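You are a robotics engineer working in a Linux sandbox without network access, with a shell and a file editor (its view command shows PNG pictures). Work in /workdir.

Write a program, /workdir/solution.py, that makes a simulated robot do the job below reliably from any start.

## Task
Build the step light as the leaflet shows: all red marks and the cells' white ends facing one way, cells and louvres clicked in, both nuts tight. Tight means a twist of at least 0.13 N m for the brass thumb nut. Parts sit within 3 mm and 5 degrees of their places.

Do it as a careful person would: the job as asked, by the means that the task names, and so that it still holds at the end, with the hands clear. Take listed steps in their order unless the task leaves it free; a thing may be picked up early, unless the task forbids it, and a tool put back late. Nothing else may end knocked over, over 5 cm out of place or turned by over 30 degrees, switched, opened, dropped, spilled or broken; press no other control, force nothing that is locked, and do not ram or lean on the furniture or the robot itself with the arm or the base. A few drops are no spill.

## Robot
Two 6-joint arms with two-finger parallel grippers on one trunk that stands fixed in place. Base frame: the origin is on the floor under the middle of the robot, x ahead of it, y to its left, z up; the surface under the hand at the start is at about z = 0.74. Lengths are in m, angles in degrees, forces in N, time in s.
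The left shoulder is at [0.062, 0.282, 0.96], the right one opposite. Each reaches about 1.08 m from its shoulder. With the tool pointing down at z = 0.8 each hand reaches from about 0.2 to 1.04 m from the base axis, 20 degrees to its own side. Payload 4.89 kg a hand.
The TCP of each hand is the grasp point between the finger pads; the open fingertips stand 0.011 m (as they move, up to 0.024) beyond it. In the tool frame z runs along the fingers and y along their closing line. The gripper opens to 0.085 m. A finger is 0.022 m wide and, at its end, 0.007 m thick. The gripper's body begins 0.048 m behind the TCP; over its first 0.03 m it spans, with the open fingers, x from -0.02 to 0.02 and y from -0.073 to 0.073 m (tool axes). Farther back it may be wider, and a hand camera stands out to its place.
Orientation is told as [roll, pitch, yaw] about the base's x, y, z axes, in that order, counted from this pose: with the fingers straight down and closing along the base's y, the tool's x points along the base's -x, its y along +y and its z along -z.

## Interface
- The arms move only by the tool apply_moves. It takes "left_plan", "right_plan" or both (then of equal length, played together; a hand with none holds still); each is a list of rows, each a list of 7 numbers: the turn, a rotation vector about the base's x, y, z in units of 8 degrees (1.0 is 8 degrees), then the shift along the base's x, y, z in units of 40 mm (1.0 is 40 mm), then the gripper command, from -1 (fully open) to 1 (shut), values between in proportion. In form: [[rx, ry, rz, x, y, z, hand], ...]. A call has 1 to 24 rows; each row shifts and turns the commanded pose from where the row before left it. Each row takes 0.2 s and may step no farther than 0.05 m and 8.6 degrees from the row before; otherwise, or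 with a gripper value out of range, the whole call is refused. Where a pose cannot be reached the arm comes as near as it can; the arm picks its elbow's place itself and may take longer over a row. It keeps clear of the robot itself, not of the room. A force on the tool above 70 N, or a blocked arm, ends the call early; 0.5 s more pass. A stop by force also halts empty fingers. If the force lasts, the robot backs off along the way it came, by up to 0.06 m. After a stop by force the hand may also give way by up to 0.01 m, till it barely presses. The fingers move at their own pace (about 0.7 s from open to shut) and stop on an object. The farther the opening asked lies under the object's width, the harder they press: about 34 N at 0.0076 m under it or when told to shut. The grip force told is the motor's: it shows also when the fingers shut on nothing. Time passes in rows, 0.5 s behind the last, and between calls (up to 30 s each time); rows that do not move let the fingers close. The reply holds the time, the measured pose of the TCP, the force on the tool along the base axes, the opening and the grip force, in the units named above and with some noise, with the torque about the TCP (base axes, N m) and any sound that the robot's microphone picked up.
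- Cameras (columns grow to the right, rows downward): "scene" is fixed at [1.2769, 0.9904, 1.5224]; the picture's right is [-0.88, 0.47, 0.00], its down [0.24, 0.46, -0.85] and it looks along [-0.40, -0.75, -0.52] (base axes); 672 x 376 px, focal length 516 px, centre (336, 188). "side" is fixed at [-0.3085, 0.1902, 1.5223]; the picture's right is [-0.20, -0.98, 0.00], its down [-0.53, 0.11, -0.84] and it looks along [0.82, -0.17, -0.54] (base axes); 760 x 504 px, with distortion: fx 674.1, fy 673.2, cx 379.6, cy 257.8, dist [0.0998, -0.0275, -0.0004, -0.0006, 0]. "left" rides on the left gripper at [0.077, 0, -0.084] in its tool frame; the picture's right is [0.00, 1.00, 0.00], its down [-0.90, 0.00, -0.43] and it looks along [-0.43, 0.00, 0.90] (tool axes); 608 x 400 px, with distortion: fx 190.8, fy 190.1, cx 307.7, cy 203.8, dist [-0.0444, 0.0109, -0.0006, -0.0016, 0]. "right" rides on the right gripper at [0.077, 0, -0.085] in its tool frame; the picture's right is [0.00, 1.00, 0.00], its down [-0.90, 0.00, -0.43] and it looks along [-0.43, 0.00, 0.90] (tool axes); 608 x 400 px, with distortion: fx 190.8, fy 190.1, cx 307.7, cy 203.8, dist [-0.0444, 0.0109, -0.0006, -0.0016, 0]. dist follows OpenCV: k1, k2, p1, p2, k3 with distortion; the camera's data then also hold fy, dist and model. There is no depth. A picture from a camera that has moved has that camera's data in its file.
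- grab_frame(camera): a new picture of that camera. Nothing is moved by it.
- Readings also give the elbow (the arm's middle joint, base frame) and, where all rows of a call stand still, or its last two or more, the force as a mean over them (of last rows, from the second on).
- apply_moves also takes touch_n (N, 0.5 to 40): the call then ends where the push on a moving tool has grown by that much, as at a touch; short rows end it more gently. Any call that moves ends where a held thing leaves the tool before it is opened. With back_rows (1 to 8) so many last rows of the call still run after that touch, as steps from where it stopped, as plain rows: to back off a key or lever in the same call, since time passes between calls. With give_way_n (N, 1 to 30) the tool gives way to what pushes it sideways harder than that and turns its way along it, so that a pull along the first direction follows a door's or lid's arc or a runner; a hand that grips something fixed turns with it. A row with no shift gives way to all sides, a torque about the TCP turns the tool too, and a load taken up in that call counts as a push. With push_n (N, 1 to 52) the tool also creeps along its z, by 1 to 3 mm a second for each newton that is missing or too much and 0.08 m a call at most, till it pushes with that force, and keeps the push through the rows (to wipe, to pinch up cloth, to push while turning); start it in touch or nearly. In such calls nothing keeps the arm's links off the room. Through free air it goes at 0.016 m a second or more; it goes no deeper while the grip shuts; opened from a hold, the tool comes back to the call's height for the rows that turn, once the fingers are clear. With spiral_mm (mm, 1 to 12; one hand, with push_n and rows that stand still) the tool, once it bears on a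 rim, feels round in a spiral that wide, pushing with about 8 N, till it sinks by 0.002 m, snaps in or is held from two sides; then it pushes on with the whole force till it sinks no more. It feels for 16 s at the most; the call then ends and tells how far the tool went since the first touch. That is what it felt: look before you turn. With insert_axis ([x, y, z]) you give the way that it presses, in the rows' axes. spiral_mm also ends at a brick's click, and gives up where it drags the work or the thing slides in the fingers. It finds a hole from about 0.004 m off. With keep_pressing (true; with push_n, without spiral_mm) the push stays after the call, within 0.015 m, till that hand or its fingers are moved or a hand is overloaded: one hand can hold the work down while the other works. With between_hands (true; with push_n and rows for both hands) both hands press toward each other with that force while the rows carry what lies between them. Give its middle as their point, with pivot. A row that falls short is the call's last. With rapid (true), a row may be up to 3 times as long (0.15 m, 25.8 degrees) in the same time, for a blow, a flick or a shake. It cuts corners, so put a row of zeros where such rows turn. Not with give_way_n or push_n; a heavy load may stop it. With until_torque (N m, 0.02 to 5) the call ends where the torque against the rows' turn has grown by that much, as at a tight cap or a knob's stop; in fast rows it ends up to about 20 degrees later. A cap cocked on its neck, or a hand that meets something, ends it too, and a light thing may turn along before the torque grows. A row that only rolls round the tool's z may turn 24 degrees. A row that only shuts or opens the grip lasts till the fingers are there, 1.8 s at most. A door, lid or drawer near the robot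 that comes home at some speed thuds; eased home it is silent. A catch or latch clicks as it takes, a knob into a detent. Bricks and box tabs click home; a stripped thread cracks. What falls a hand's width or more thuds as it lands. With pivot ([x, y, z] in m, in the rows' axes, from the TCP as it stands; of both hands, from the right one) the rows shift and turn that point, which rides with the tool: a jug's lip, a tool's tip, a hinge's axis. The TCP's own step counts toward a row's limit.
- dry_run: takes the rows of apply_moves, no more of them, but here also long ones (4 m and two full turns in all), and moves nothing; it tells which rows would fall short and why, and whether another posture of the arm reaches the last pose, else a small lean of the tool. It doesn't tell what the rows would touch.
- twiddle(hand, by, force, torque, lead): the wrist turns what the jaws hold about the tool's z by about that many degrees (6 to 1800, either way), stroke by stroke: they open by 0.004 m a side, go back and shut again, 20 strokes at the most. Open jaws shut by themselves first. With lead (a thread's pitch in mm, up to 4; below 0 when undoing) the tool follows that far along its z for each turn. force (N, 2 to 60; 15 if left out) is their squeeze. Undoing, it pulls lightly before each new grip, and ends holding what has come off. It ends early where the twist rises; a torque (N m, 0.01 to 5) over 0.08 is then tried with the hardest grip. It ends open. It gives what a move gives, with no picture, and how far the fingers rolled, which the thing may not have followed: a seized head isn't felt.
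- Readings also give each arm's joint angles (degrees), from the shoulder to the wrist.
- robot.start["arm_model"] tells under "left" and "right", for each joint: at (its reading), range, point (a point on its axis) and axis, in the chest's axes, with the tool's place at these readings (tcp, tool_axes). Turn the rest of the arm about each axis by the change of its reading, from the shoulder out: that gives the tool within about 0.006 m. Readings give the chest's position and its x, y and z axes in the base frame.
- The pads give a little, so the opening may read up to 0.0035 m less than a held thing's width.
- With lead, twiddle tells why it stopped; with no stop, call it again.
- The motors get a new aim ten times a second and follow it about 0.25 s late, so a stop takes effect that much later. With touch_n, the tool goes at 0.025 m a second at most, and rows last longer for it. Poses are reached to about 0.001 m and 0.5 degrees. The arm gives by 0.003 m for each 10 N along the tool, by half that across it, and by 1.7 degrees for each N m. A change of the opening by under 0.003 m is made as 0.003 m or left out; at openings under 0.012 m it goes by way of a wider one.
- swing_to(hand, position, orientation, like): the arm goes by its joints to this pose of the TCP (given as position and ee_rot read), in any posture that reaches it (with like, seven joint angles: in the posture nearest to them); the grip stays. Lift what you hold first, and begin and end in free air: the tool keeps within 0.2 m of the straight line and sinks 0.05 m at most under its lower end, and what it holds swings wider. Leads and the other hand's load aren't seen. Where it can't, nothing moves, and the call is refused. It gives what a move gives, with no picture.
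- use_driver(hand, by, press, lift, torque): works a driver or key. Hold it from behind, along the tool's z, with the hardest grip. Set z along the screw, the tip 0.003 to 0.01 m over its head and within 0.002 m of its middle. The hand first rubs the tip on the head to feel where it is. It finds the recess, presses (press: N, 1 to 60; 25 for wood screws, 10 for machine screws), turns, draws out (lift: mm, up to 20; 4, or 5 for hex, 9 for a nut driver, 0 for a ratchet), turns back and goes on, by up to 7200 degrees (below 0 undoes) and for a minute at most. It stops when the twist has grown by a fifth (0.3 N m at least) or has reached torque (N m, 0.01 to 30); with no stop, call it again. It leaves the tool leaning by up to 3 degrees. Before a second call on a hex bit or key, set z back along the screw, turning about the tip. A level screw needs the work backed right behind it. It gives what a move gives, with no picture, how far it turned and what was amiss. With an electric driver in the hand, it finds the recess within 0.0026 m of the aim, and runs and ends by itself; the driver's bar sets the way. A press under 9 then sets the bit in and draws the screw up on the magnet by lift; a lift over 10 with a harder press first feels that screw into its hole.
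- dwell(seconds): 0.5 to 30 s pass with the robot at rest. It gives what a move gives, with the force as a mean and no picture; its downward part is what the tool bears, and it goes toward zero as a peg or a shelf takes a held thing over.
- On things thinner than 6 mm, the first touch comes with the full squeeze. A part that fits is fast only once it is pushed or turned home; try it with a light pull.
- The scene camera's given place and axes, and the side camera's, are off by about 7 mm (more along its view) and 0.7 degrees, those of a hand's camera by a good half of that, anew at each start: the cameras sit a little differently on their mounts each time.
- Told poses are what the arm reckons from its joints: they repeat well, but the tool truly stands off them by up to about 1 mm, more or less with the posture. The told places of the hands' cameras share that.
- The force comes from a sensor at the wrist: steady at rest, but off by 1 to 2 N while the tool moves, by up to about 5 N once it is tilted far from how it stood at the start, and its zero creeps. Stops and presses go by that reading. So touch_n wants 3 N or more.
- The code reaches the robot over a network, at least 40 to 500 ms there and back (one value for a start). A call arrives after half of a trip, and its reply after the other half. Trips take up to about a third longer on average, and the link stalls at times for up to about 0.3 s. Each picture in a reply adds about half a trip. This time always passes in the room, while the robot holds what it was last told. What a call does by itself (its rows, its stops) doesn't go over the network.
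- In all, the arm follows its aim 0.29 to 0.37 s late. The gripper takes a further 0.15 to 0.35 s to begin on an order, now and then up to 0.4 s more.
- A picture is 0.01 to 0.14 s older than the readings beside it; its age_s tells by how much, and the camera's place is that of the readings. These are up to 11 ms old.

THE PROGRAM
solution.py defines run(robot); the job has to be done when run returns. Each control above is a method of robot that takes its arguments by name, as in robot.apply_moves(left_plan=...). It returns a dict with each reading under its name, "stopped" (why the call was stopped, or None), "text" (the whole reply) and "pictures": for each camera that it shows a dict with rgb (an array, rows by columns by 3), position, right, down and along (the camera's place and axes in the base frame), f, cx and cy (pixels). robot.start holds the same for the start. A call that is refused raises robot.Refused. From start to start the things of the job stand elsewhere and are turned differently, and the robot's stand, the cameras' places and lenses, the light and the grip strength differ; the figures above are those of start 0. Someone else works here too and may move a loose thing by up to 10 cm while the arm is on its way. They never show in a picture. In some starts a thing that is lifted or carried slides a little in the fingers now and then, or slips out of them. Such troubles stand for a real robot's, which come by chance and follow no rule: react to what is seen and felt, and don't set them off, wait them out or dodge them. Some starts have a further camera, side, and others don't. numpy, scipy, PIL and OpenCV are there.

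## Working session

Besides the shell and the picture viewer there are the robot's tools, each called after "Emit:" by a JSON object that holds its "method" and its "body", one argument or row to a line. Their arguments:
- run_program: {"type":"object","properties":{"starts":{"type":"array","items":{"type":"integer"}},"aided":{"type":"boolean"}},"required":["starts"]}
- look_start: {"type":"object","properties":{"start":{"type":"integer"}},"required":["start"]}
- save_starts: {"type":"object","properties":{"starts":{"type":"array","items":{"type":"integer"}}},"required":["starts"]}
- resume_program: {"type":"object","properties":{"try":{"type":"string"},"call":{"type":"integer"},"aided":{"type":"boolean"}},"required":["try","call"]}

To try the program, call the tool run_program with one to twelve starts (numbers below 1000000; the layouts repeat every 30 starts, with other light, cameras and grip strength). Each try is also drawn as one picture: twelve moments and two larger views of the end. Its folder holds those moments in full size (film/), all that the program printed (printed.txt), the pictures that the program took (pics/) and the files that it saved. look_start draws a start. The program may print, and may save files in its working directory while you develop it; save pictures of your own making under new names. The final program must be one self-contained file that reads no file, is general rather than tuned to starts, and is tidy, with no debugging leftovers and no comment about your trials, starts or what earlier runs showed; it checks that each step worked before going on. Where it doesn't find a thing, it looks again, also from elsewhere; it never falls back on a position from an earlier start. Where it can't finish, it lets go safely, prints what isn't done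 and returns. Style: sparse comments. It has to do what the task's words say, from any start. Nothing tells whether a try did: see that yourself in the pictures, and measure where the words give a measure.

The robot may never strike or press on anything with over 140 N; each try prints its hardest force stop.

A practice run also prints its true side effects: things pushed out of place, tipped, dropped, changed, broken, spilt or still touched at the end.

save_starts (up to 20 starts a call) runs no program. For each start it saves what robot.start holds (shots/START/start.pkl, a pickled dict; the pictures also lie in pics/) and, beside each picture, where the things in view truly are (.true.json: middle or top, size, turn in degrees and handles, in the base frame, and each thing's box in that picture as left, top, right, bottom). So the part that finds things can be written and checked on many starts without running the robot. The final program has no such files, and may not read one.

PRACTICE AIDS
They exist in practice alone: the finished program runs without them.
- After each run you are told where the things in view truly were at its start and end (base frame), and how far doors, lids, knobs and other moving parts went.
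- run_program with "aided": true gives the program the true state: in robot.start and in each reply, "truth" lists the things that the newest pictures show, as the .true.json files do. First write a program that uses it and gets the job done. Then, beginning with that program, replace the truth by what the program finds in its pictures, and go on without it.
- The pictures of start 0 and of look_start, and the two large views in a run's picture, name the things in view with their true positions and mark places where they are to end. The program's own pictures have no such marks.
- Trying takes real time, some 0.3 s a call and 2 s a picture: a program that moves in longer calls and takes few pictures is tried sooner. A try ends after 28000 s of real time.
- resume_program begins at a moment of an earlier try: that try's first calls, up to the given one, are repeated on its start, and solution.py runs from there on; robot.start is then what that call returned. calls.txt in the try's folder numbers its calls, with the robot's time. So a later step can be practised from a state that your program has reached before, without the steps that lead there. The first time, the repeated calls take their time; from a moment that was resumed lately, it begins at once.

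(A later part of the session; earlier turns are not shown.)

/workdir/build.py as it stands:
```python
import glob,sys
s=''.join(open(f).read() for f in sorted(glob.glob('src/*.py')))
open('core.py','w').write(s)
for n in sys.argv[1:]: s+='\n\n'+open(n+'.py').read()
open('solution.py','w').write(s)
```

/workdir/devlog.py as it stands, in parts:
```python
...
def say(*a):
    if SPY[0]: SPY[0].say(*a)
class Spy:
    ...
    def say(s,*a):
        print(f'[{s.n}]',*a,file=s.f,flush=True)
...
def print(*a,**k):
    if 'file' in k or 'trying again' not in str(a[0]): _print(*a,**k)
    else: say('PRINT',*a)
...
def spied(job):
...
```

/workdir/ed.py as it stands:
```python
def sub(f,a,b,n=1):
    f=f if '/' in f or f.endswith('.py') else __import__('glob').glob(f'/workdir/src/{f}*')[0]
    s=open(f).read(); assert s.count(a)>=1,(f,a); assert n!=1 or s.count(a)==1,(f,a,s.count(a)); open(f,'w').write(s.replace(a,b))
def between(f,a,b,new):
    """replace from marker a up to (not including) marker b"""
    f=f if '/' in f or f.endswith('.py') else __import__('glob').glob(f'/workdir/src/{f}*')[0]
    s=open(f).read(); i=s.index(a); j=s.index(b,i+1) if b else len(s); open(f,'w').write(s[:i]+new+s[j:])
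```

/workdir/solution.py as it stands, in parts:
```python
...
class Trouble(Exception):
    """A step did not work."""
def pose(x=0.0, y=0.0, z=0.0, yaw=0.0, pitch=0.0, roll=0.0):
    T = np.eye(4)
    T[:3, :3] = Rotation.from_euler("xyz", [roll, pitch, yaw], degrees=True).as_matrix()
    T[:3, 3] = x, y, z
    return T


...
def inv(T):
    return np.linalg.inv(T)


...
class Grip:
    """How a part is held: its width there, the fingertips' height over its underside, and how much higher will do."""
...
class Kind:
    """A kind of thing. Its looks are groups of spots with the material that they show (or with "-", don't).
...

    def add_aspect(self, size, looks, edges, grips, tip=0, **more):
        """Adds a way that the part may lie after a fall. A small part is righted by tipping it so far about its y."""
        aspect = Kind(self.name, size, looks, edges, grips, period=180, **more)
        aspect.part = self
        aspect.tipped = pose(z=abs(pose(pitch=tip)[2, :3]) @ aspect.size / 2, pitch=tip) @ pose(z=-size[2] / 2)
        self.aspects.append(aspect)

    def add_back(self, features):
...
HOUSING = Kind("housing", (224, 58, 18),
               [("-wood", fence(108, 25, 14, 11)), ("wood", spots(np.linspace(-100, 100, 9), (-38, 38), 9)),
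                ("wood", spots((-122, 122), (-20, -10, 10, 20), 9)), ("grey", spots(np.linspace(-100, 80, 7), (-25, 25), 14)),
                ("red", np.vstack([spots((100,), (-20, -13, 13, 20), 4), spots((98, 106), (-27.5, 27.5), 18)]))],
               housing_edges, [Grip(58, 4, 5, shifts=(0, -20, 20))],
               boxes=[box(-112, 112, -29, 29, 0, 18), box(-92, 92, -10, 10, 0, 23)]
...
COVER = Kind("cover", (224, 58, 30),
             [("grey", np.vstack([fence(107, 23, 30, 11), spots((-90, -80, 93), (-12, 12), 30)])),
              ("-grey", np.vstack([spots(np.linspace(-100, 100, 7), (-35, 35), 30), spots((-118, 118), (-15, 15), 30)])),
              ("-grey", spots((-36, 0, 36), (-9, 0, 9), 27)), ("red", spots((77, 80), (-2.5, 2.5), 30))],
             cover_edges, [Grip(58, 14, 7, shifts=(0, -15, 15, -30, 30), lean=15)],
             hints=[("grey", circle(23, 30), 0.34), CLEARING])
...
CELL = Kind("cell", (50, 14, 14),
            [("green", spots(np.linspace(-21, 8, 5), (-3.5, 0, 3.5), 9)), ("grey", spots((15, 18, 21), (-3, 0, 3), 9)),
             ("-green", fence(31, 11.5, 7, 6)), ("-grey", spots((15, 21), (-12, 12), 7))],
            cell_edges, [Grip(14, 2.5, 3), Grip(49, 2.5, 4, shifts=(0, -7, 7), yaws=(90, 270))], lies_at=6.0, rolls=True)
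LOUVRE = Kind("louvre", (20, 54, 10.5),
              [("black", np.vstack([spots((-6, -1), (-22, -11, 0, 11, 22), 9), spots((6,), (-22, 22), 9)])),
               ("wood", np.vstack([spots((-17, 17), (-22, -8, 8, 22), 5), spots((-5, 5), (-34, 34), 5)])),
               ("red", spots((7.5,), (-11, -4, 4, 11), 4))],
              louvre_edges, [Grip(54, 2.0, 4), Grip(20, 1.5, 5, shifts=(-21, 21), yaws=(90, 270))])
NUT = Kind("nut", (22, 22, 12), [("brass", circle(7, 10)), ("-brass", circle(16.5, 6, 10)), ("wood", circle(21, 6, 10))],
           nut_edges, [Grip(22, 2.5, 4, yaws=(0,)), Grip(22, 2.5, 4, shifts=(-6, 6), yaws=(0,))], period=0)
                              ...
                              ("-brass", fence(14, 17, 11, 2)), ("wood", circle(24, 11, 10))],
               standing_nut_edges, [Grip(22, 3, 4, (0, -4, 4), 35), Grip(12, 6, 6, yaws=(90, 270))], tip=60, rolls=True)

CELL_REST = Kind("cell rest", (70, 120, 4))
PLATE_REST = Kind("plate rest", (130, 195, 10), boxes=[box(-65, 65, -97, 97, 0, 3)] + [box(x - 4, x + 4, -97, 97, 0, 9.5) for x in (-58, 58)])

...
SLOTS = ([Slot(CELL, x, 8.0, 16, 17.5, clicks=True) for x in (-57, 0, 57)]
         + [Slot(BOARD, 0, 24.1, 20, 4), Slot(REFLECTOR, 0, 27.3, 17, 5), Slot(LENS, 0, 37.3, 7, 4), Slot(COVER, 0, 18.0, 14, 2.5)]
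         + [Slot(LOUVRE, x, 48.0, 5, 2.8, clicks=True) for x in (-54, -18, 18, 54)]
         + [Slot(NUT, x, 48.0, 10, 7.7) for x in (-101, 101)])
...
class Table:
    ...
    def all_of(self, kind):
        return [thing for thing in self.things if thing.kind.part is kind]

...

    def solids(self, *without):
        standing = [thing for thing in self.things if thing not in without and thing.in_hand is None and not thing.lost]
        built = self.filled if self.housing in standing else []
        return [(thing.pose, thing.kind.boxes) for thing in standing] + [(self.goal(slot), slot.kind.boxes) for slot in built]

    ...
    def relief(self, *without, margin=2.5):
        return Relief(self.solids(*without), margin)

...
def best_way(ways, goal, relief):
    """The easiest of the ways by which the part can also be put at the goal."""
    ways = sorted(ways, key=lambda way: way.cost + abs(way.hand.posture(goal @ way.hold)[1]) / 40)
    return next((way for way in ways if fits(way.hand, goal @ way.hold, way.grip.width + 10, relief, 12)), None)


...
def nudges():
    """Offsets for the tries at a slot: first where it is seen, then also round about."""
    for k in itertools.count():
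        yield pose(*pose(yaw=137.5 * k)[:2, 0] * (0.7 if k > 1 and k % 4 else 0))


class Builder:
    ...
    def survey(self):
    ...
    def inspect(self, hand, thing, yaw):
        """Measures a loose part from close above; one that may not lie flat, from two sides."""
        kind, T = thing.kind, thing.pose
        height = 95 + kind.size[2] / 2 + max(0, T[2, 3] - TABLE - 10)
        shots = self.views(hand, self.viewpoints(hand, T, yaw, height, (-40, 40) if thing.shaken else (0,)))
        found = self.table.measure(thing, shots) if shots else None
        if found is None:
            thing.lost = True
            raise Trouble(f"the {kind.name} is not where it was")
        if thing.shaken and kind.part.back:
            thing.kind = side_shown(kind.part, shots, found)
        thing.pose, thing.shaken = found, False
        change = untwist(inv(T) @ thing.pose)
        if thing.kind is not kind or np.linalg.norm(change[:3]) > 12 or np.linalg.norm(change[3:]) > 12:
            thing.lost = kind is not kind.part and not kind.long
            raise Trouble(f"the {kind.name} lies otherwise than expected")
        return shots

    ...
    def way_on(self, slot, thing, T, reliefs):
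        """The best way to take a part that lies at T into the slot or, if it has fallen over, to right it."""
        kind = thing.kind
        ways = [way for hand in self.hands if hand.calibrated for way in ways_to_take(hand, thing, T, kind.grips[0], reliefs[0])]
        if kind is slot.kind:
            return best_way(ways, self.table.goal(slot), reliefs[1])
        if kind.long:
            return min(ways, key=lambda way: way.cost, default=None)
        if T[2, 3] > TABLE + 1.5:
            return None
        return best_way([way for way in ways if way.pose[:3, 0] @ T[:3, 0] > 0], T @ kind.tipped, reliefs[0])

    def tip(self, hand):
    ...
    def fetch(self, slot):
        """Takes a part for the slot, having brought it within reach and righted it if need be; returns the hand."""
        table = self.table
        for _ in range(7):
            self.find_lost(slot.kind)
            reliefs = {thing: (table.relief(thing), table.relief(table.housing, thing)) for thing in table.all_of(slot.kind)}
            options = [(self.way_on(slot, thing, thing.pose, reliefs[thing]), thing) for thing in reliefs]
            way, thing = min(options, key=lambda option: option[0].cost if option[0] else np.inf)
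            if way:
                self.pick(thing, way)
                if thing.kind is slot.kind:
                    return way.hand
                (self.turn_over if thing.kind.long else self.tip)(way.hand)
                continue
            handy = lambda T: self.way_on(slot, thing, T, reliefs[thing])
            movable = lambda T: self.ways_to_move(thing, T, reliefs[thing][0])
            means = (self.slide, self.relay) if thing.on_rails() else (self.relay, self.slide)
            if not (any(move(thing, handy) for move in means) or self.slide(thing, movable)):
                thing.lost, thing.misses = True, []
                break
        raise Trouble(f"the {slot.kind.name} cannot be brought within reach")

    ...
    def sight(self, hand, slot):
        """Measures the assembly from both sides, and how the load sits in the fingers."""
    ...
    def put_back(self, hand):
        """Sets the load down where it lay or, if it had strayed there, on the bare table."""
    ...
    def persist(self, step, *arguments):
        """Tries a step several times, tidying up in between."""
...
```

View /workdir/tmp/a.png

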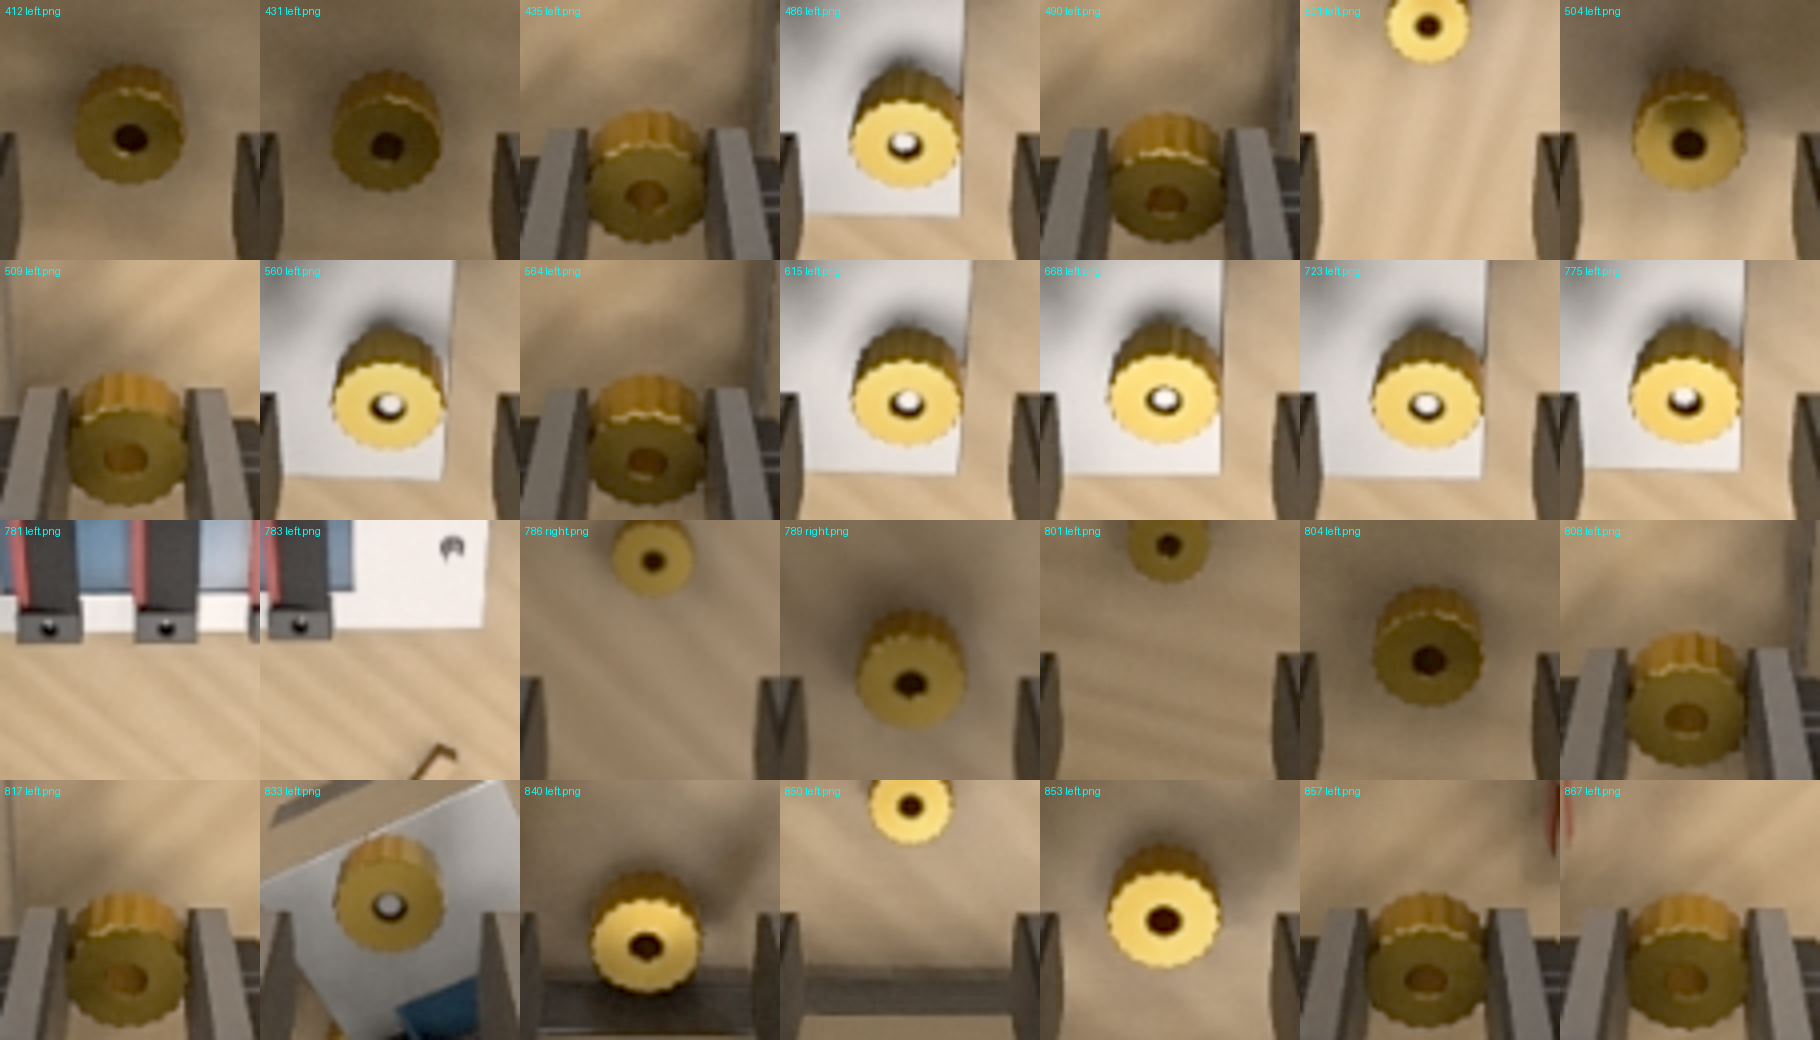

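View /workdir/tmp/b.png

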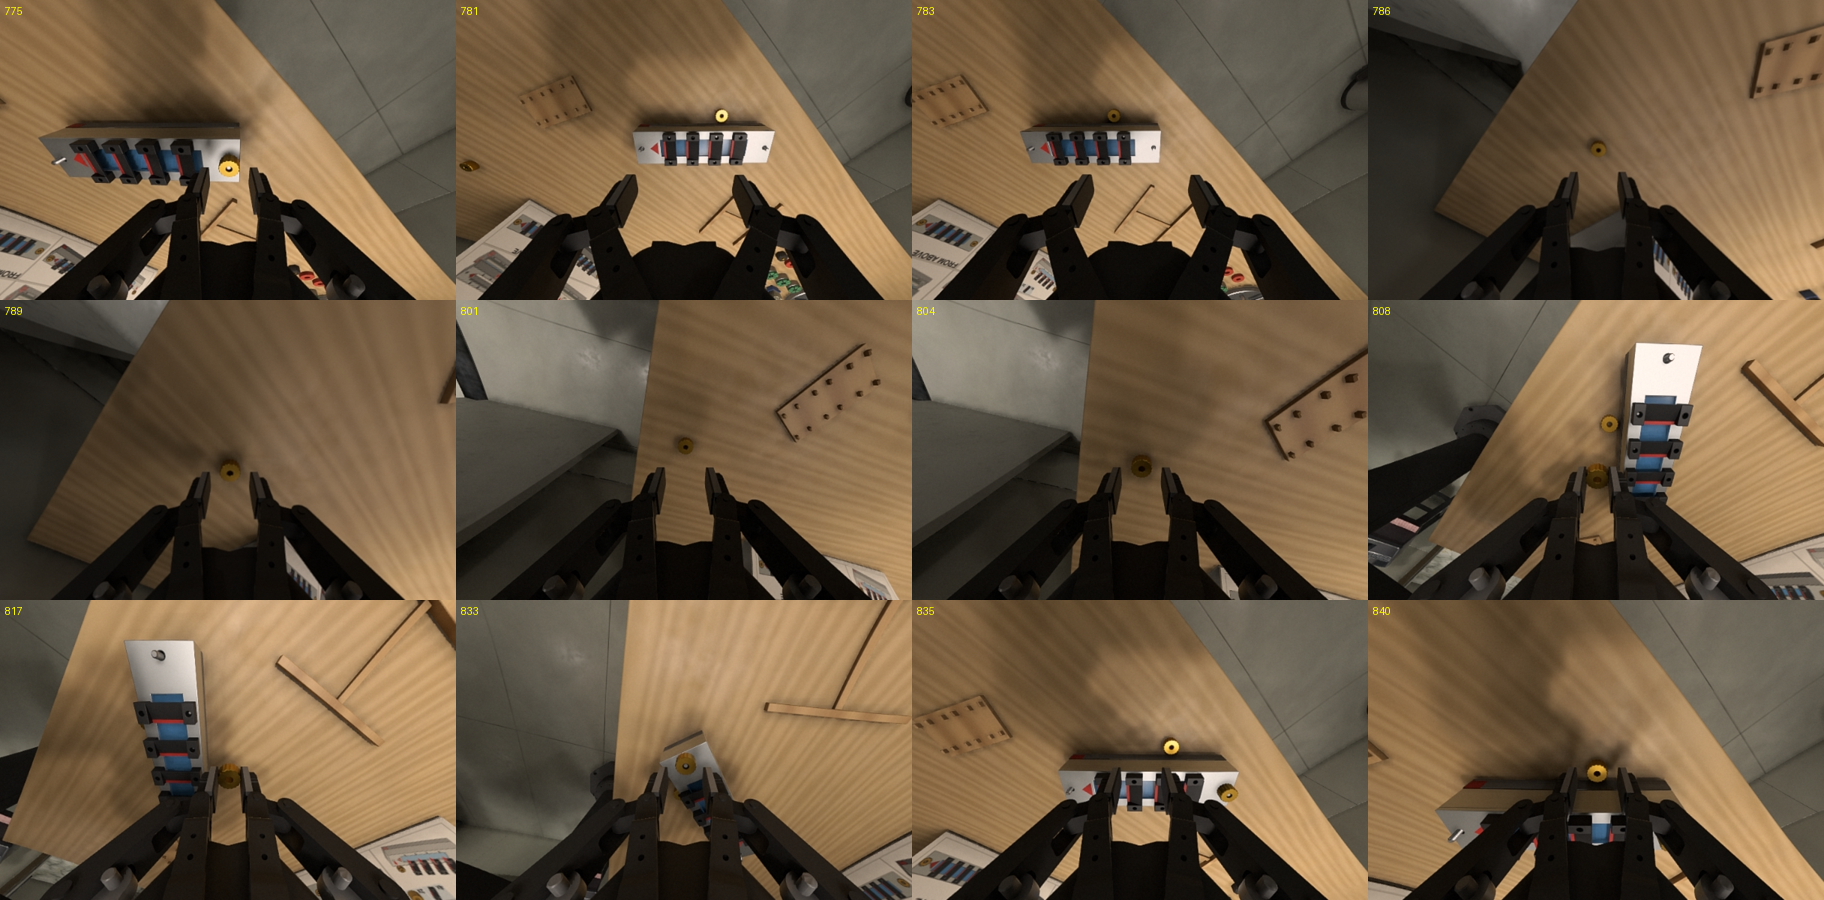

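```bash
cd /workdir && python3 - <<'E'
import glob,re
g=[]
for f in sorted(glob.glob('runs/02[2-7]_*/trace.txt')):
    nut=False
    for l in open(f):
        if 'LOWER' in l: nut='nut@' in l
        if nut and 'lower -> True' in l:
            v=[float(x) for x in re.findall(r'-?\d+\.\d*',l.split('True')[1])]; g.append((v[2],f.split('/')[1]))
g.sort(); print(len(g),g[:6],g[-4:])
E
grep -l "nut\*1" runs/*/trace.txt; grep -l "does not tighten" runs/*/trace.txt; cat xflip.py; sed -n 80,140p devlog.py
```

```text
88 [(1.71, '023_start84'), (2.81, '023_start84'), (2.81, '023_start90'), (3.13, '025_start106'), (3.39, '025_start114'), (3.69, '023_start93')] [(7.52, '022_start86'), (7.59, '025_start113'), (7.68, '023_start90'), (8.53, '022_start88')]
runs/019_start3/trace.txt
runs/026_start117/trace.txt
def fake(part):
    if part is LOUVRE: return LOUVRE.aspects[1]
    k=copy.copy(part)
    if part is NUT:
        k.period=180; k.grips=[Grip(22,1.5,4,(0,-4,4),50)]; k.tipped=pose(z=11.5,pitch=85)@pose(z=-6)
    return k
def right(b,slot):
    hand=b.fetch(slot); say('RIGHTED',slot.kind.name); b.put_back(hand)
def build(self):
    self.survey(); self.persist(self.make_workable)
    k=int(abs(SPY[0].start['pictures']['scene']['position'][0])*1e7)
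    for part in TESTS[k%len(TESTS)]:
        things=self.table.all_of(part); slot=next(s for s in SLOTS if s.kind is part)
        ONLY[:]=things[:1]; things[0].kind=fake(part)
        try: self.persist(right,self,slot); print('righted',part.name)
        except Trouble: print('NOT righted',part.name)
        ONLY[:]=[]
ONLY=[]
_way_on=Builder.way_on
Builder.way_on=lambda s,slot,thing,*a: None if ONLY and thing not in ONLY else _way_on(s,slot,thing,*a)
TESTS=[[LOUVRE]]
Builder.build=build
run=spied(run)
    setattr(Builder,name,g)
for _n in ('build','finish','fill','tip','turn_over','put_back','pick','relay','slide','set_down','find_again','lower','tighten','tune','discover','check_neighbours'): _wrap(_n)
_trim=Hand.trim
def trim(self,goal):
    _trim(self,goal); say(' trimmed',untwist(inv(self.at)@goal))
Hand.trim=trim
_share=share
def share(m,p,s,T):
    r=_share(m,p,s,T)
    if T.ndim==2 and not QUIET: say(' shows',m,'%.2f'%r)
    return r
_askew=search_askew
def search_askew(k,s,*a):
    r=_askew(k,s,*a); say(' askew',[x.index for x in s],*['%.2f %s'%(f[0],brief(f[1])) for f in r[:1]]); return r
_seated=Table.seated
def seated(t,a,b):
    r=_seated(t,a,b); say(' seated',r); return r
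Table.seated=seated
_np=Table.note_play
def note_play(t,s):
    _np(t,s); say(' play',untwist(t.play)[[0,1,5]])
Table.note_play=note_play
_register=Table.register
def register(t,s):
    r=_register(t,s); say(' doubt %.2f'%r); return r
Table.register=register
def spied(job):
    def run(robot):
        s=Spy(robot)
        try: job(s)
        except Exception:
            say(traceback.format_exc()); print(traceback.format_exc()[-600:])
        finally:
            import resource; say('MAXRSS',resource.getrusage(0).ru_maxrss//1024,'cpu',round(_time.process_time()))
            pickle.dump(s.shots,open('log.pkl','wb')); pickle.dump(FITS,open('fits.pkl','wb'))
    return run
```

```bash
cd /workdir && cat > tmp/e1.py <<'E'
from ed import *
sub('40','''    def add_aspect(self, size, looks, edges, grips, tip=0, **more):
        """Adds a way that the part may lie after a fall. A small part is righted by tipping it so far about its y."""
        aspect = Kind(self.name, size, looks, edges, grips, period=180, **more)
        aspect.part = self
        aspect.tipped = pose(z=abs(pose(pitch=tip)[2, :3]) @ aspect.size / 2, pitch=tip) @ pose(z=-size[2] / 2)
        self.aspects.append(aspect)
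''','''    def fallen(self, size, looks, edges, grips, tip=0, period=180, **more):
        """A way that the part may lie after a fall. A small part is righted by tipping it so far about its y."""
        aspect = Kind(self.name, size, looks, edges, grips, period=period, **more)
        aspect.part = self
        aspect.tipped = pose(z=abs(pose(pitch=tip)[2, :3]) @ aspect.size / 2, pitch=tip) @ pose(z=-size[2] / 2)
        return aspect

    def add_aspect(self, *description, **more):
        """Adds a way of lying that can be told by sight."""
        self.aspects.append(self.fallen(*description, **more))
''')
sub('40','''tip=60, rolls=True)

CELL_REST''','''tip=60, rolls=True)
UPTURNED_NUT = NUT.fallen(NUT.size, NUT.looks, nut_edges, [Grip(22, 1.5, 4, (0, -4, 4), 50, yaws=(0,))], tip=85, period=0)

CELL_REST''')
sub('60','''    def solids(self, *without):''','''    def on_assembly(self, thing):
        return (abs((inv(self.housing.pose) @ thing.pose)[:2, 3]) < HOUSING.size[:2] / 2).all()

    def solids(self, *without):''')
sub('80','''        return best_way([way for way in ways if way.pose[:3, 0] @ T[:3, 0] > 0], T @ kind.tipped, reliefs[0])
''','''        onward = sorted((way for way in ways if not kind.period or way.pose[:3, 0] @ T[:3, 0] > 0), key=lambda way: way.cost)
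        return next((way for way in onward if best_way([way], way.pose @ kind.tipped, reliefs[0])), None)
''')
sub('80','''            reliefs = {thing: (table.relief(thing), table.relief(table.housing, thing)) for thing in table.all_of(slot.kind)}
''','''            things = [thing for thing in table.all_of(slot.kind) if table.on_assembly(thing)] or table.all_of(slot.kind)
            reliefs = {thing: (table.relief(thing), table.relief(table.housing, thing)) for thing in things}
''')
sub('80','''            thing.lost = True
            raise Trouble("the nut does not tighten")''','''            thing.kind, thing.shaken, thing.strayed = UPTURNED_NUT, True, True
            raise Trouble("the nut does not tighten and may be upside down")''')
E
PYTHONPATH=. python3 tmp/e1.py && cat > xnut.py <<'E'
# dev: cover + nuts only; one nut is first turned over on purpose, without the program's knowledge
SLOTS[:]=[s for s in SLOTS if s.kind in (COVER,NUT)]
_discover=Builder.discover
Builder.discover=lambda s,kind,count:_discover(s,kind,count or {CELL:3,LOUVRE:4}.get(kind,1))
def right(b,slot):
    hand=b.fetch(slot); say('TURNED',slot.kind.name); b.put_back(hand)
def build(self):
    self.survey()
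    self.persist(self.fill,SLOTS[0])
    things=self.table.all_of(NUT)
    ONLY[:]=things[:1]; things[0].kind=UPTURNED_NUT
    try: self.persist(right,self,SLOTS[1]); print('turned nut over')
    except Trouble: print('NOT turned')
    for slot in SLOTS[1:]:
        self.nudges=nudges(); self.persist(self.fill,slot); ONLY[:]=[]
ONLY=[]
_way_on=Builder.way_on
Builder.way_on=lambda s,slot,thing,*a: None if ONLY and thing not in ONLY else _way_on(s,slot,thing,*a)
Builder.build=build
run=spied(run)
E
python3 build.py devlog xnut && python3 -c "
import solution as s
print(s.UPTURNED_NUT.tipped.round(2), [x.kind.name for x in s.SLOTS])"; grep -n "def tag" -A1 devlog.py; grep -n "KINDS" dv.py | head
```

```text
[[ 0.09  0.    1.   -5.98]
 [ 0.    1.    0.    0.  ]
 [-1.    0.    0.09 10.96]
 [ 0.    0.    0.    1.  ]] ['cover', 'nut', 'nut']
50:def tag(k): return '' if k is k.part else '*%d'%(k.part.aspects.index(k) if k in k.part.aspects else 9)
51-_print=print
20:KINDS={k.name:k for k in (HOUSING,COVER,BOARD,REFLECTOR,LENS,CELL,LOUVRE,NUT,LEAFLET)}; KINDS["rim"]=HOUSING
21:KINDS.update({k.name+'*%d'%i:a for k in list(KINDS.values()) for i,a in enumerate(k.aspects) if i}); KINDS.update({k.name+'*9':k.back for k in (BOARD,)})
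53:            load=l['load'] and types.SimpleNamespace(kind=KINDS[l['load'][0]],in_hand=l['load'][1])
```

```bash
cd /workdir && python3 - <<'E'
import glob,re,collections
d=collections.defaultdict(list)
for f in sorted(glob.glob('runs/02[2-7]_*/trace.txt')):
    L=open(f).read().split('\n')
    for a,b in zip(L,L[1:]):
        if 'shows' in a and 'seated' in b:
            w=a.split(); d[w[2]].append((float(w[3]),f.split('/')[1]))
for k,v in d.items(): v.sort(); print(k,len(v),v[:6])
E
grep -h "seated False" runs/02[2-7]_*/trace.txt | wc -l; grep -h "tighten ->" runs/02[2-7]_*/trace.txt | awk '{print $NF}' | sort | uniq -c; grep -h "twidd" runs/027_start12[67]/trace.txt | sed 's/  */ /g' | cut -c1-420 | head -8
```

```text
green 126 [(0.87, '026_start123'), (0.89, '025_start108'), (0.9, '025_start108'), (0.91, '022_start90'), (0.93, '022_start93'), (0.93, '025_start111')]
black 176 [(0.89, '027_start135'), (0.91, '022_start84'), (0.92, '023_start84'), (0.92, '026_start116'), (0.93, '022_start91'), (0.93, '026_start121')]
brass 88 [(0.93, '023_start86'), (1.0, '022_start84'), (1.0, '022_start84'), (1.0, '022_start85'), (1.0, '022_start85'), (1.0, '022_start86')]
0
     88 True
[405] twidd l 0 {'hand': 'left', 'by': 720, 'force': 15, 'torque': 0.18, 'lead': 1.0} t=826.5 [687.9 257.7 816. ] [-0.7, 0.1, -52.5] F [0.15, 0.9, -1.67] M [-0.15, 0.06, 0.02] w 32.4 0.1 fingers rolled: 720.0 | strokes: 6
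[407] twidd l 0 {'hand': 'left', 'by': 720, 'force': 15, 'torque': 0.18, 'lead': 1.0} t=879.2 [688.3 257.6 816.5] [-0.5, -0.9, -52.3] F [0.45, 0.79, -1.59] M [-0.14, 0.1, 0.01] w 32.4 0.1 fingers rolled: 720.0 | strokes: 6
[409] twidd l 0 {'hand': 'left', 'by': 720, 'force': 15, 'torque': 0.18, 'lead': 1.0} t=932.0 [687. 258. 814.8] [0.6, -0.4, -52.5] F [0.87, 0.5, -1.58] M [-0.07, 0.13, 0.01] w 32.4 0.1 fingers rolled: 720.0 | strokes: 6
[411] twidd l 0 {'hand': 'left', 'by': 720, 'force': 15, 'torque': 0.18, 'lead': 1.0} t=945.8 [688.2 257.5 813.7] [0.1, 0.3, -72.1] F [0.42, 1.37, -1.74] M [-0.19, 0.0, 0.02] w 32.8 0.1 fingers rolled: 9.0 | strokes: 2 | stopped: the twist at the wrist rose to the torque asked for
[431] twidd l 0 {'hand': 'left', 'by': 720, 'force': 15, 'torque': 0.18, 'lead': 1.0} t=1027.6 [809.4 97.3 817.6] [-0.4, 0.3, -52.7] F [0.09, 0.62, -1.52] M [-0.06, 0.02, 0.0] w 33.5 0.1 fingers rolled: 720.0 | strokes: 6
[433] twidd l 0 {'hand': 'left', 'by': 720, 'force': 15, 'torque': 0.18, 'lead': 1.0} t=1080.5 [808.7 97.1 815.9] [0.3, 0.5, -52.4] F [-0.3, 1.21, -1.67] M [-0.13, -0.1, -0.02] w 32.4 0.0 fingers rolled: 720.0 | strokes: 6
[435] twidd l 0 {'hand': 'left', 'by': 720, 'force': 15, 'torque': 0.18, 'lead': 1.0} t=1132.6 [809.8 97.7 813.5] [-0.4, 0.7, -52.7] F [0.12, 0.69, -2.21] M [-0.09, 0.04, 0.0] w 32.4 0.1 fingers rolled: 720.0 | strokes: 6
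[437] twidd l 0 {'hand': 'left', 'by': 720, 'force': 15, 'torque': 0.18, 'lead': 1.0} t=1146.8 [809.6 97.7 814.7] [0.1, -0.2, -62.9] F [-0.08, 0.15, -2.25] M [-0.01, -0.01, 0.0] w 32.8 0.1 fingers rolled: 0.0 | strokes: 2 | stopped: the twist at the wrist rose to the torque asked for
```

Emit:
{"method": "run_program", "body": {
  "starts": [148,3,10,12,17,24]
}}

```text
start 148: the program ran to its end; ended at 1106 s after 253 calls; force stops 0; side effects: none; picture: runs/030_start148/film.png
truly, at the start (base frame, m): step light housing middle [0.788, 0.215, 0.769], turned -93.0 degrees; green lamp board middle [0.96, 0.353, 0.751], turned -124.0 degrees; white reflector middle [1.02, 0.313, 0.755], turned -124.0 degrees; blue lens middle [1.08, 0.273, 0.753], turned -124.0 degrees; step light cover middle [0.975, 0.023, 0.757], turned 79.0 degrees; green cell middle [0.699, 0.002, 0.753], turned -166.0 degrees; green cell middle [0.709, -0.039, 0.753], turned -166.0 degrees; green cell middle [0.719, -0.079, 0.753], turned -166.0 degrees; brass thumb nut middle [0.705, -0.182, 0.746], turned 48.0 degrees; brass thumb nut middle [0.822, -0.282, 0.746], turned 151.0 degrees; black louvre middle [0.628, 0.065, 0.745], turned -64.0 degrees; black louvre middle [0.58, 0.007, 0.745], turned 51.0 degrees; black louvre middle [0.787, -0.165, 0.745], turned 29.0 degrees; black louvre middle [0.854, -0.084, 0.745], turned 75.0 degrees; cell rest middle [0.709, -0.038, 0.746], turned -166.0 degrees
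truly, at the end (base frame, m): step light housing middle [0.789, 0.216, 0.769], turned -93.0 degrees; green lamp board middle [0.96, 0.353, 0.751], turned -124.0 degrees; white reflector middle [1.02, 0.313, 0.755], turned -124.0 degrees; blue lens middle [1.08, 0.273, 0.753], turned -124.0 degrees; step light cover middle [0.789, 0.216, 0.775], turned -93.0 degrees; green cell middle [0.699, 0.002, 0.753], turned -166.0 degrees; green cell middle [0.709, -0.039, 0.753], turned -166.0 degrees; green cell middle [0.719, -0.079, 0.753], turned -166.0 degrees; brass thumb nut middle [0.783, 0.115, 0.794], turned -30.0 degrees; brass thumb nut middle [0.794, 0.317, 0.794], turned -156.0 degrees; black louvre middle [0.628, 0.065, 0.745], turned -64.0 degrees; black louvre middle [0.58, 0.007, 0.745], turned 51.0 degrees; black louvre middle [0.787, -0.165, 0.745], turned 29.0 degrees; black louvre middle [0.854, -0.084, 0.745], turned 75.0 degrees
turned nut over
The step light is built.

start 3: the program ran to its end; ended at 1192 s after 257 calls; force stops 0; side effects: none; picture: runs/030_start3/film.png
truly, at the start (base frame, m): step light housing middle [0.686, 0.151, 0.769], turned -43.0 degrees; green lamp board middle [0.906, 0.312, 0.751], turned -130.0 degrees; white reflector middle [0.962, 0.266, 0.755], turned -130.0 degrees; blue lens middle [1.017, 0.22, 0.753], turned -130.0 degrees; step light cover middle [0.807, -0.005, 0.757], turned -123.0 degrees; green cell middle [0.594, 0.053, 0.753], turned -111.0 degrees; green cell middle [0.633, 0.038, 0.753], turned -111.0 degrees; green cell middle [0.672, 0.023, 0.753], turned -111.0 degrees; brass thumb nut middle [0.512, 0.089, 0.746], turned 84.0 degrees; brass thumb nut middle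 [0.584, -0.122, 0.746], turned -89.0 degrees; black louvre middle [0.853, 0.158, 0.745], turned -134.0 degrees; black louvre middle [0.554, -0.224, 0.745], turned 177.0 degrees; black louvre middle [0.913, -0.055, 0.745], turned 8.0 degrees; black louvre middle [0.715, -0.268, 0.745], turned -53.0 degrees; cell rest middle [0.632, 0.038, 0.746], turned -111.0 degrees; step light leaflet middle [0.999, -0.207, 0.873], turned -137.0 degrees
truly, at the end (base frame, m): step light housing middle [0.685, 0.152, 0.769], turned -43.0 degrees; green lamp board middle [0.906, 0.312, 0.751], turned -130.0 degrees; white reflector middle [0.962, 0.266, 0.755], turned -130.0 degrees; blue lens middle [1.017, 0.22, 0.753], turned -130.0 degrees; step light cover middle [0.686, 0.152, 0.775], turned -43.0 degrees; green cell middle [0.594, 0.053, 0.753], turned -111.0 degrees; green cell middle [0.633, 0.038, 0.753], turned -111.0 degrees; green cell middle [0.672, 0.023, 0.753], turned -111.0 degrees; brass thumb nut middle [0.759, 0.084, 0.794], turned 42.0 degrees; brass thumb nut middle [0.611, 0.221, 0.794], turned -128.0 degrees; black louvre middle [0.853, 0.158, 0.745], turned -134.0 degrees; black louvre middle [0.554, -0.224, 0.745], turned 177.0 degrees; black louvre middle [0.913, -0.055, 0.745], turned 8.0 degrees; black louvre middle [0.715, -0.268, 0.745], turned -53.0 degrees
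turned nut over
The step light is built.

start 10: the program ran to its end; ended at 1165 s after 264 calls; force stops 0; side effects: none; picture: runs/030_start10/film.png
truly, at the start (base frame, m): step light housing middle [0.761, 0.251, 0.769], turned -147.0 degrees; green lamp board middle [0.916, 0.109, 0.751], turned -101.0 degrees; white reflector middle [0.986, 0.095, 0.755], turned -101.0 degrees; blue lens middle [1.057, 0.081, 0.753], turned -101.0 degrees; step light cover middle [0.709, 0.051, 0.757], turned 139.0 degrees; green cell middle [0.66, -0.035, 0.753], turned -159.0 degrees; green cell middle [0.675, -0.074, 0.753], turned -159.0 degrees; green cell middle [0.69, -0.114, 0.753], turned -159.0 degrees; brass thumb nut middle [0.435, -0.159, 0.746], turned 164.0 degrees; brass thumb nut middle [0.839, -0.147, 0.746], turned -166.0 degrees; black louvre middle [0.834, -0.064, 0.745], turned 44.0 degrees; black louvre middle [0.575, -0.274, 0.745], turned 64.0 degrees; black louvre middle [0.639, -0.235, 0.745], turned 144.0 degrees; black louvre middle [0.463, 0.052, 0.745], turned -2.0 degrees; cell rest middle [0.675, -0.073, 0.746], turned -159.0 degrees; step light leaflet middle [0.934, -0.279, 0.873], turned -135.0 degrees
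truly, at the end (base frame, m): step light housing middle [0.761, 0.251, 0.769], turned -148.0 degrees; green lamp board middle [0.916, 0.109, 0.751], turned -101.0 degrees; white reflector middle [0.986, 0.095, 0.755], turned -101.0 degrees; blue lens middle [1.057, 0.081, 0.753], turned -101.0 degrees; step light cover middle [0.761, 0.252, 0.775], turned -148.0 degrees; green cell middle [0.66, -0.035, 0.753], turned -159.0 degrees; green cell middle [0.675, -0.074, 0.753], turned -159.0 degrees; green cell middle [0.69, -0.114, 0.753], turned -159.0 degrees; brass thumb nut middle [0.676, 0.197, 0.794], turned 42.0 degrees; brass thumb nut middle [0.846, 0.305, 0.794], turned 101.0 degrees; black louvre middle [0.834, -0.064, 0.745], turned 44.0 degrees; black louvre middle [0.575, -0.274, 0.745], turned 64.0 degrees; black louvre middle [0.639, -0.235, 0.745], turned 144.0 degrees; black louvre middle [0.463, 0.052, 0.745], turned -2.0 degrees
turned nut over
The step light is built.

start 12: the program ran to its end; ended at 1126 s after 275 calls; force stops 0; side effects: none; picture: runs/030_start12/film.png
truly, at the start (base frame, m): step light housing middle [0.684, -0.07, 0.769], turned 133.0 degrees; green lamp board middle [0.911, -0.265, 0.751], turned -160.0 degrees; white reflector middle [0.936, -0.332, 0.755], turned -160.0 degrees; blue lens middle [0.961, -0.4, 0.753], turned -160.0 degrees; step light cover middle [0.68, -0.295, 0.757], turned -180.0 degrees; green cell middle [0.481, -0.251, 0.753], turned 179.0 degrees; green cell middle [0.48, -0.293, 0.753], turned 179.0 degrees; green cell middle [0.479, -0.335, 0.753], turned 179.0 degrees; brass thumb nut middle [0.744, -0.204, 0.746], turned 169.0 degrees; brass thumb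 nut middle [0.642, -0.384, 0.746], turned 118.0 degrees; black louvre middle [0.404, -0.036, 0.745], turned 114.0 degrees; black louvre middle [0.367, -0.396, 0.745], turned 48.0 degrees; black louvre middle [0.388, -0.19, 0.745], turned 10.0 degrees; black louvre middle [0.518, -0.016, 0.745], turned -161.0 degrees; step light leaflet middle [0.604, -0.563, 0.873], turned 174.0 degrees; cell rest middle [0.48, -0.292, 0.746], turned 179.0 degrees
truly, at the end (base frame, m): step light housing middle [0.683, -0.072, 0.769], turned 133.0 degrees; green lamp board middle [0.911, -0.265, 0.751], turned -160.0 degrees; white reflector middle [0.936, -0.332, 0.755], turned -160.0 degrees; blue lens middle [0.961, -0.4, 0.753], turned -160.0 degrees; step light cover middle [0.683, -0.072, 0.775], turned 133.0 degrees; green cell middle [0.481, -0.251, 0.753], turned 179.0 degrees; green cell middle [0.48, -0.293, 0.753], turned 179.0 degrees; green cell middle [0.479, -0.335, 0.753], turned 179.0 degrees; brass thumb nut middle [0.752, -0.146, 0.794], turned -42.0 degrees; brass thumb nut middle [0.614, 0.001, 0.794], turned -109.0 degrees; black louvre middle [0.404, -0.036, 0.745], turned 114.0 degrees; black louvre middle [0.367, -0.396, 0.745], turned 48.0 degrees; black louvre middle [0.388, -0.19, 0.745], turned 10.0 degrees; black louvre middle [0.518, -0.016, 0.745], turned -161.0 degrees; step light leaflet middle [0.604, -0.564, 0.873], turned 174.0 degrees; cell rest middle [0.48, -0.292, 0.746], turned 179.0 degrees
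turned nut over
The step light is built.

start 17: the program ran to its end; ended at 1817 s after 549 calls; force stops 0; side effects: none; picture: runs/030_start17/film.png
truly, at the start (base frame, m): step light housing middle [0.648, 0.128, 0.769], turned -86.0 degrees; green lamp board middle [0.855, 0.341, 0.751], turned -156.0 degrees; white reflector middle [0.884, 0.275, 0.755], turned -156.0 degrees; blue lens middle [0.913, 0.209, 0.753], turned -156.0 degrees; step light cover middle [0.861, -0.018, 0.757], turned -66.0 degrees; green cell middle [0.639, -0.123, 0.753], turned -134.0 degrees; green cell middle [0.67, -0.152, 0.753], turned -134.0 degrees; green cell middle [0.7, -0.181, 0.753], turned -134.0 degrees; brass thumb nut middle [0.675, -0.319, 0.746], turned 48.0 degrees; brass thumb nut middle [0.468, -0.164, 0.746], turned -107.0 degrees; black louvre middle [0.586, -0.02, 0.745], turned -38.0 degrees; black louvre middle [0.723, -0.051, 0.745], turned 66.0 degrees; black louvre middle [0.548, -0.123, 0.745], turned -155.0 degrees; black louvre middle [0.529, 0.0, 0.745], turned 158.0 degrees; cell rest middle [0.669, -0.151, 0.746], turned -134.0 degrees; parts rest middle [0.884, 0.275, 0.745], turned -156.0 degrees
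truly, at the end (base frame, m): step light housing middle [0.647, 0.13, 0.769], turned -86.0 degrees; green lamp board middle [0.855, 0.341, 0.751], turned -156.0 degrees; white reflector middle [0.884, 0.275, 0.755], turned -156.0 degrees; blue lens middle [0.913, 0.209, 0.753], turned -156.0 degrees; step light cover middle [0.648, 0.13, 0.775], turned -86.0 degrees; green cell middle [0.639, -0.123, 0.753], turned -134.0 degrees; green cell middle [0.67, -0.152, 0.753], turned -134.0 degrees; green cell middle [0.7, -0.181, 0.753], turned -134.0 degrees; brass thumb nut middle [0.641, 0.23, 0.794], turned -81.0 degrees; brass thumb nut middle [0.654, 0.029, 0.794], turned -167.0 degrees; black louvre middle [0.586, -0.02, 0.745], turned -38.0 degrees; black louvre middle [0.723, -0.051, 0.745], turned 66.0 degrees; black louvre middle [0.548, -0.123, 0.745], turned -155.0 degrees; black louvre middle [0.529, 0.0, 0.745], turned 158.0 degrees
the right hand was stopped: stopped in row 19 (right hand): the arm was blocked (forearm on something outside); the commanded pose is now the measured one
NOT turned
The step light is built.

start 24: the program ran to its end; ended at 1107 s after 271 calls; force stops 0; side effects: none; picture: runs/030_start24/film.png
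truly, at the start (base frame, m): step light housing middle [0.534, 0.121, 0.769], turned 39.0 degrees; green lamp board middle [0.863, 0.32, 0.751], turned -110.0 degrees; white reflector middle [0.93, 0.295, 0.755], turned -110.0 degrees; blue lens middle [0.998, 0.27, 0.753], turned -110.0 degrees; step light cover middle [0.828, -0.001, 0.757], turned -144.0 degrees; green cell middle [0.624, -0.091, 0.753], turned -152.0 degrees; green cell middle [0.644, -0.128, 0.753], turned -152.0 degrees; green cell middle [0.664, -0.166, 0.753], turned -152.0 degrees; brass thumb nut middle [0.876, -0.1, 0.746], turned 122.0 degrees; brass thumb nut middle [0.487, -0.048, 0.746], turned 102.0 degrees; black louvre middle [0.678, -0.273, 0.745], turned -175.0 degrees; black louvre middle [1.005, 0.047, 0.745], turned -76.0 degrees; black louvre middle [0.789, -0.186, 0.745], turned -91.0 degrees; black louvre middle [0.698, 0.076, 0.745], turned -51.0 degrees; cell rest middle [0.644, -0.128, 0.746], turned -152.0 degrees; parts rest middle [0.93, 0.295, 0.745], turned -110.0 degrees
truly, at the end (base frame, m): step light housing middle [0.533, 0.121, 0.769], turned 38.0 degrees; green lamp board middle [0.863, 0.32, 0.751], turned -110.0 degrees; white reflector middle [0.93, 0.295, 0.755], turned -110.0 degrees; blue lens middle [0.998, 0.27, 0.753], turned -110.0 degrees; step light cover middle [0.533, 0.121, 0.775], turned 38.0 degrees; green cell middle [0.624, -0.091, 0.753], turned -152.0 degrees; green cell middle [0.644, -0.128, 0.753], turned -152.0 degrees; green cell middle [0.664, -0.166, 0.753], turned -152.0 degrees; brass thumb nut middle [0.454, 0.059, 0.794], turned 160.0 degrees; brass thumb nut middle [0.612, 0.184, 0.794], turned 156.0 degrees; black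 louvre middle [0.678, -0.273, 0.745], turned -175.0 degrees; black louvre middle [1.005, 0.047, 0.745], turned -76.0 degrees; black louvre middle [0.789, -0.186, 0.745], turned -91.0 degrees; black louvre middle [0.698, 0.076, 0.745], turned -51.0 degrees
turned nut over
The step light is built.
```

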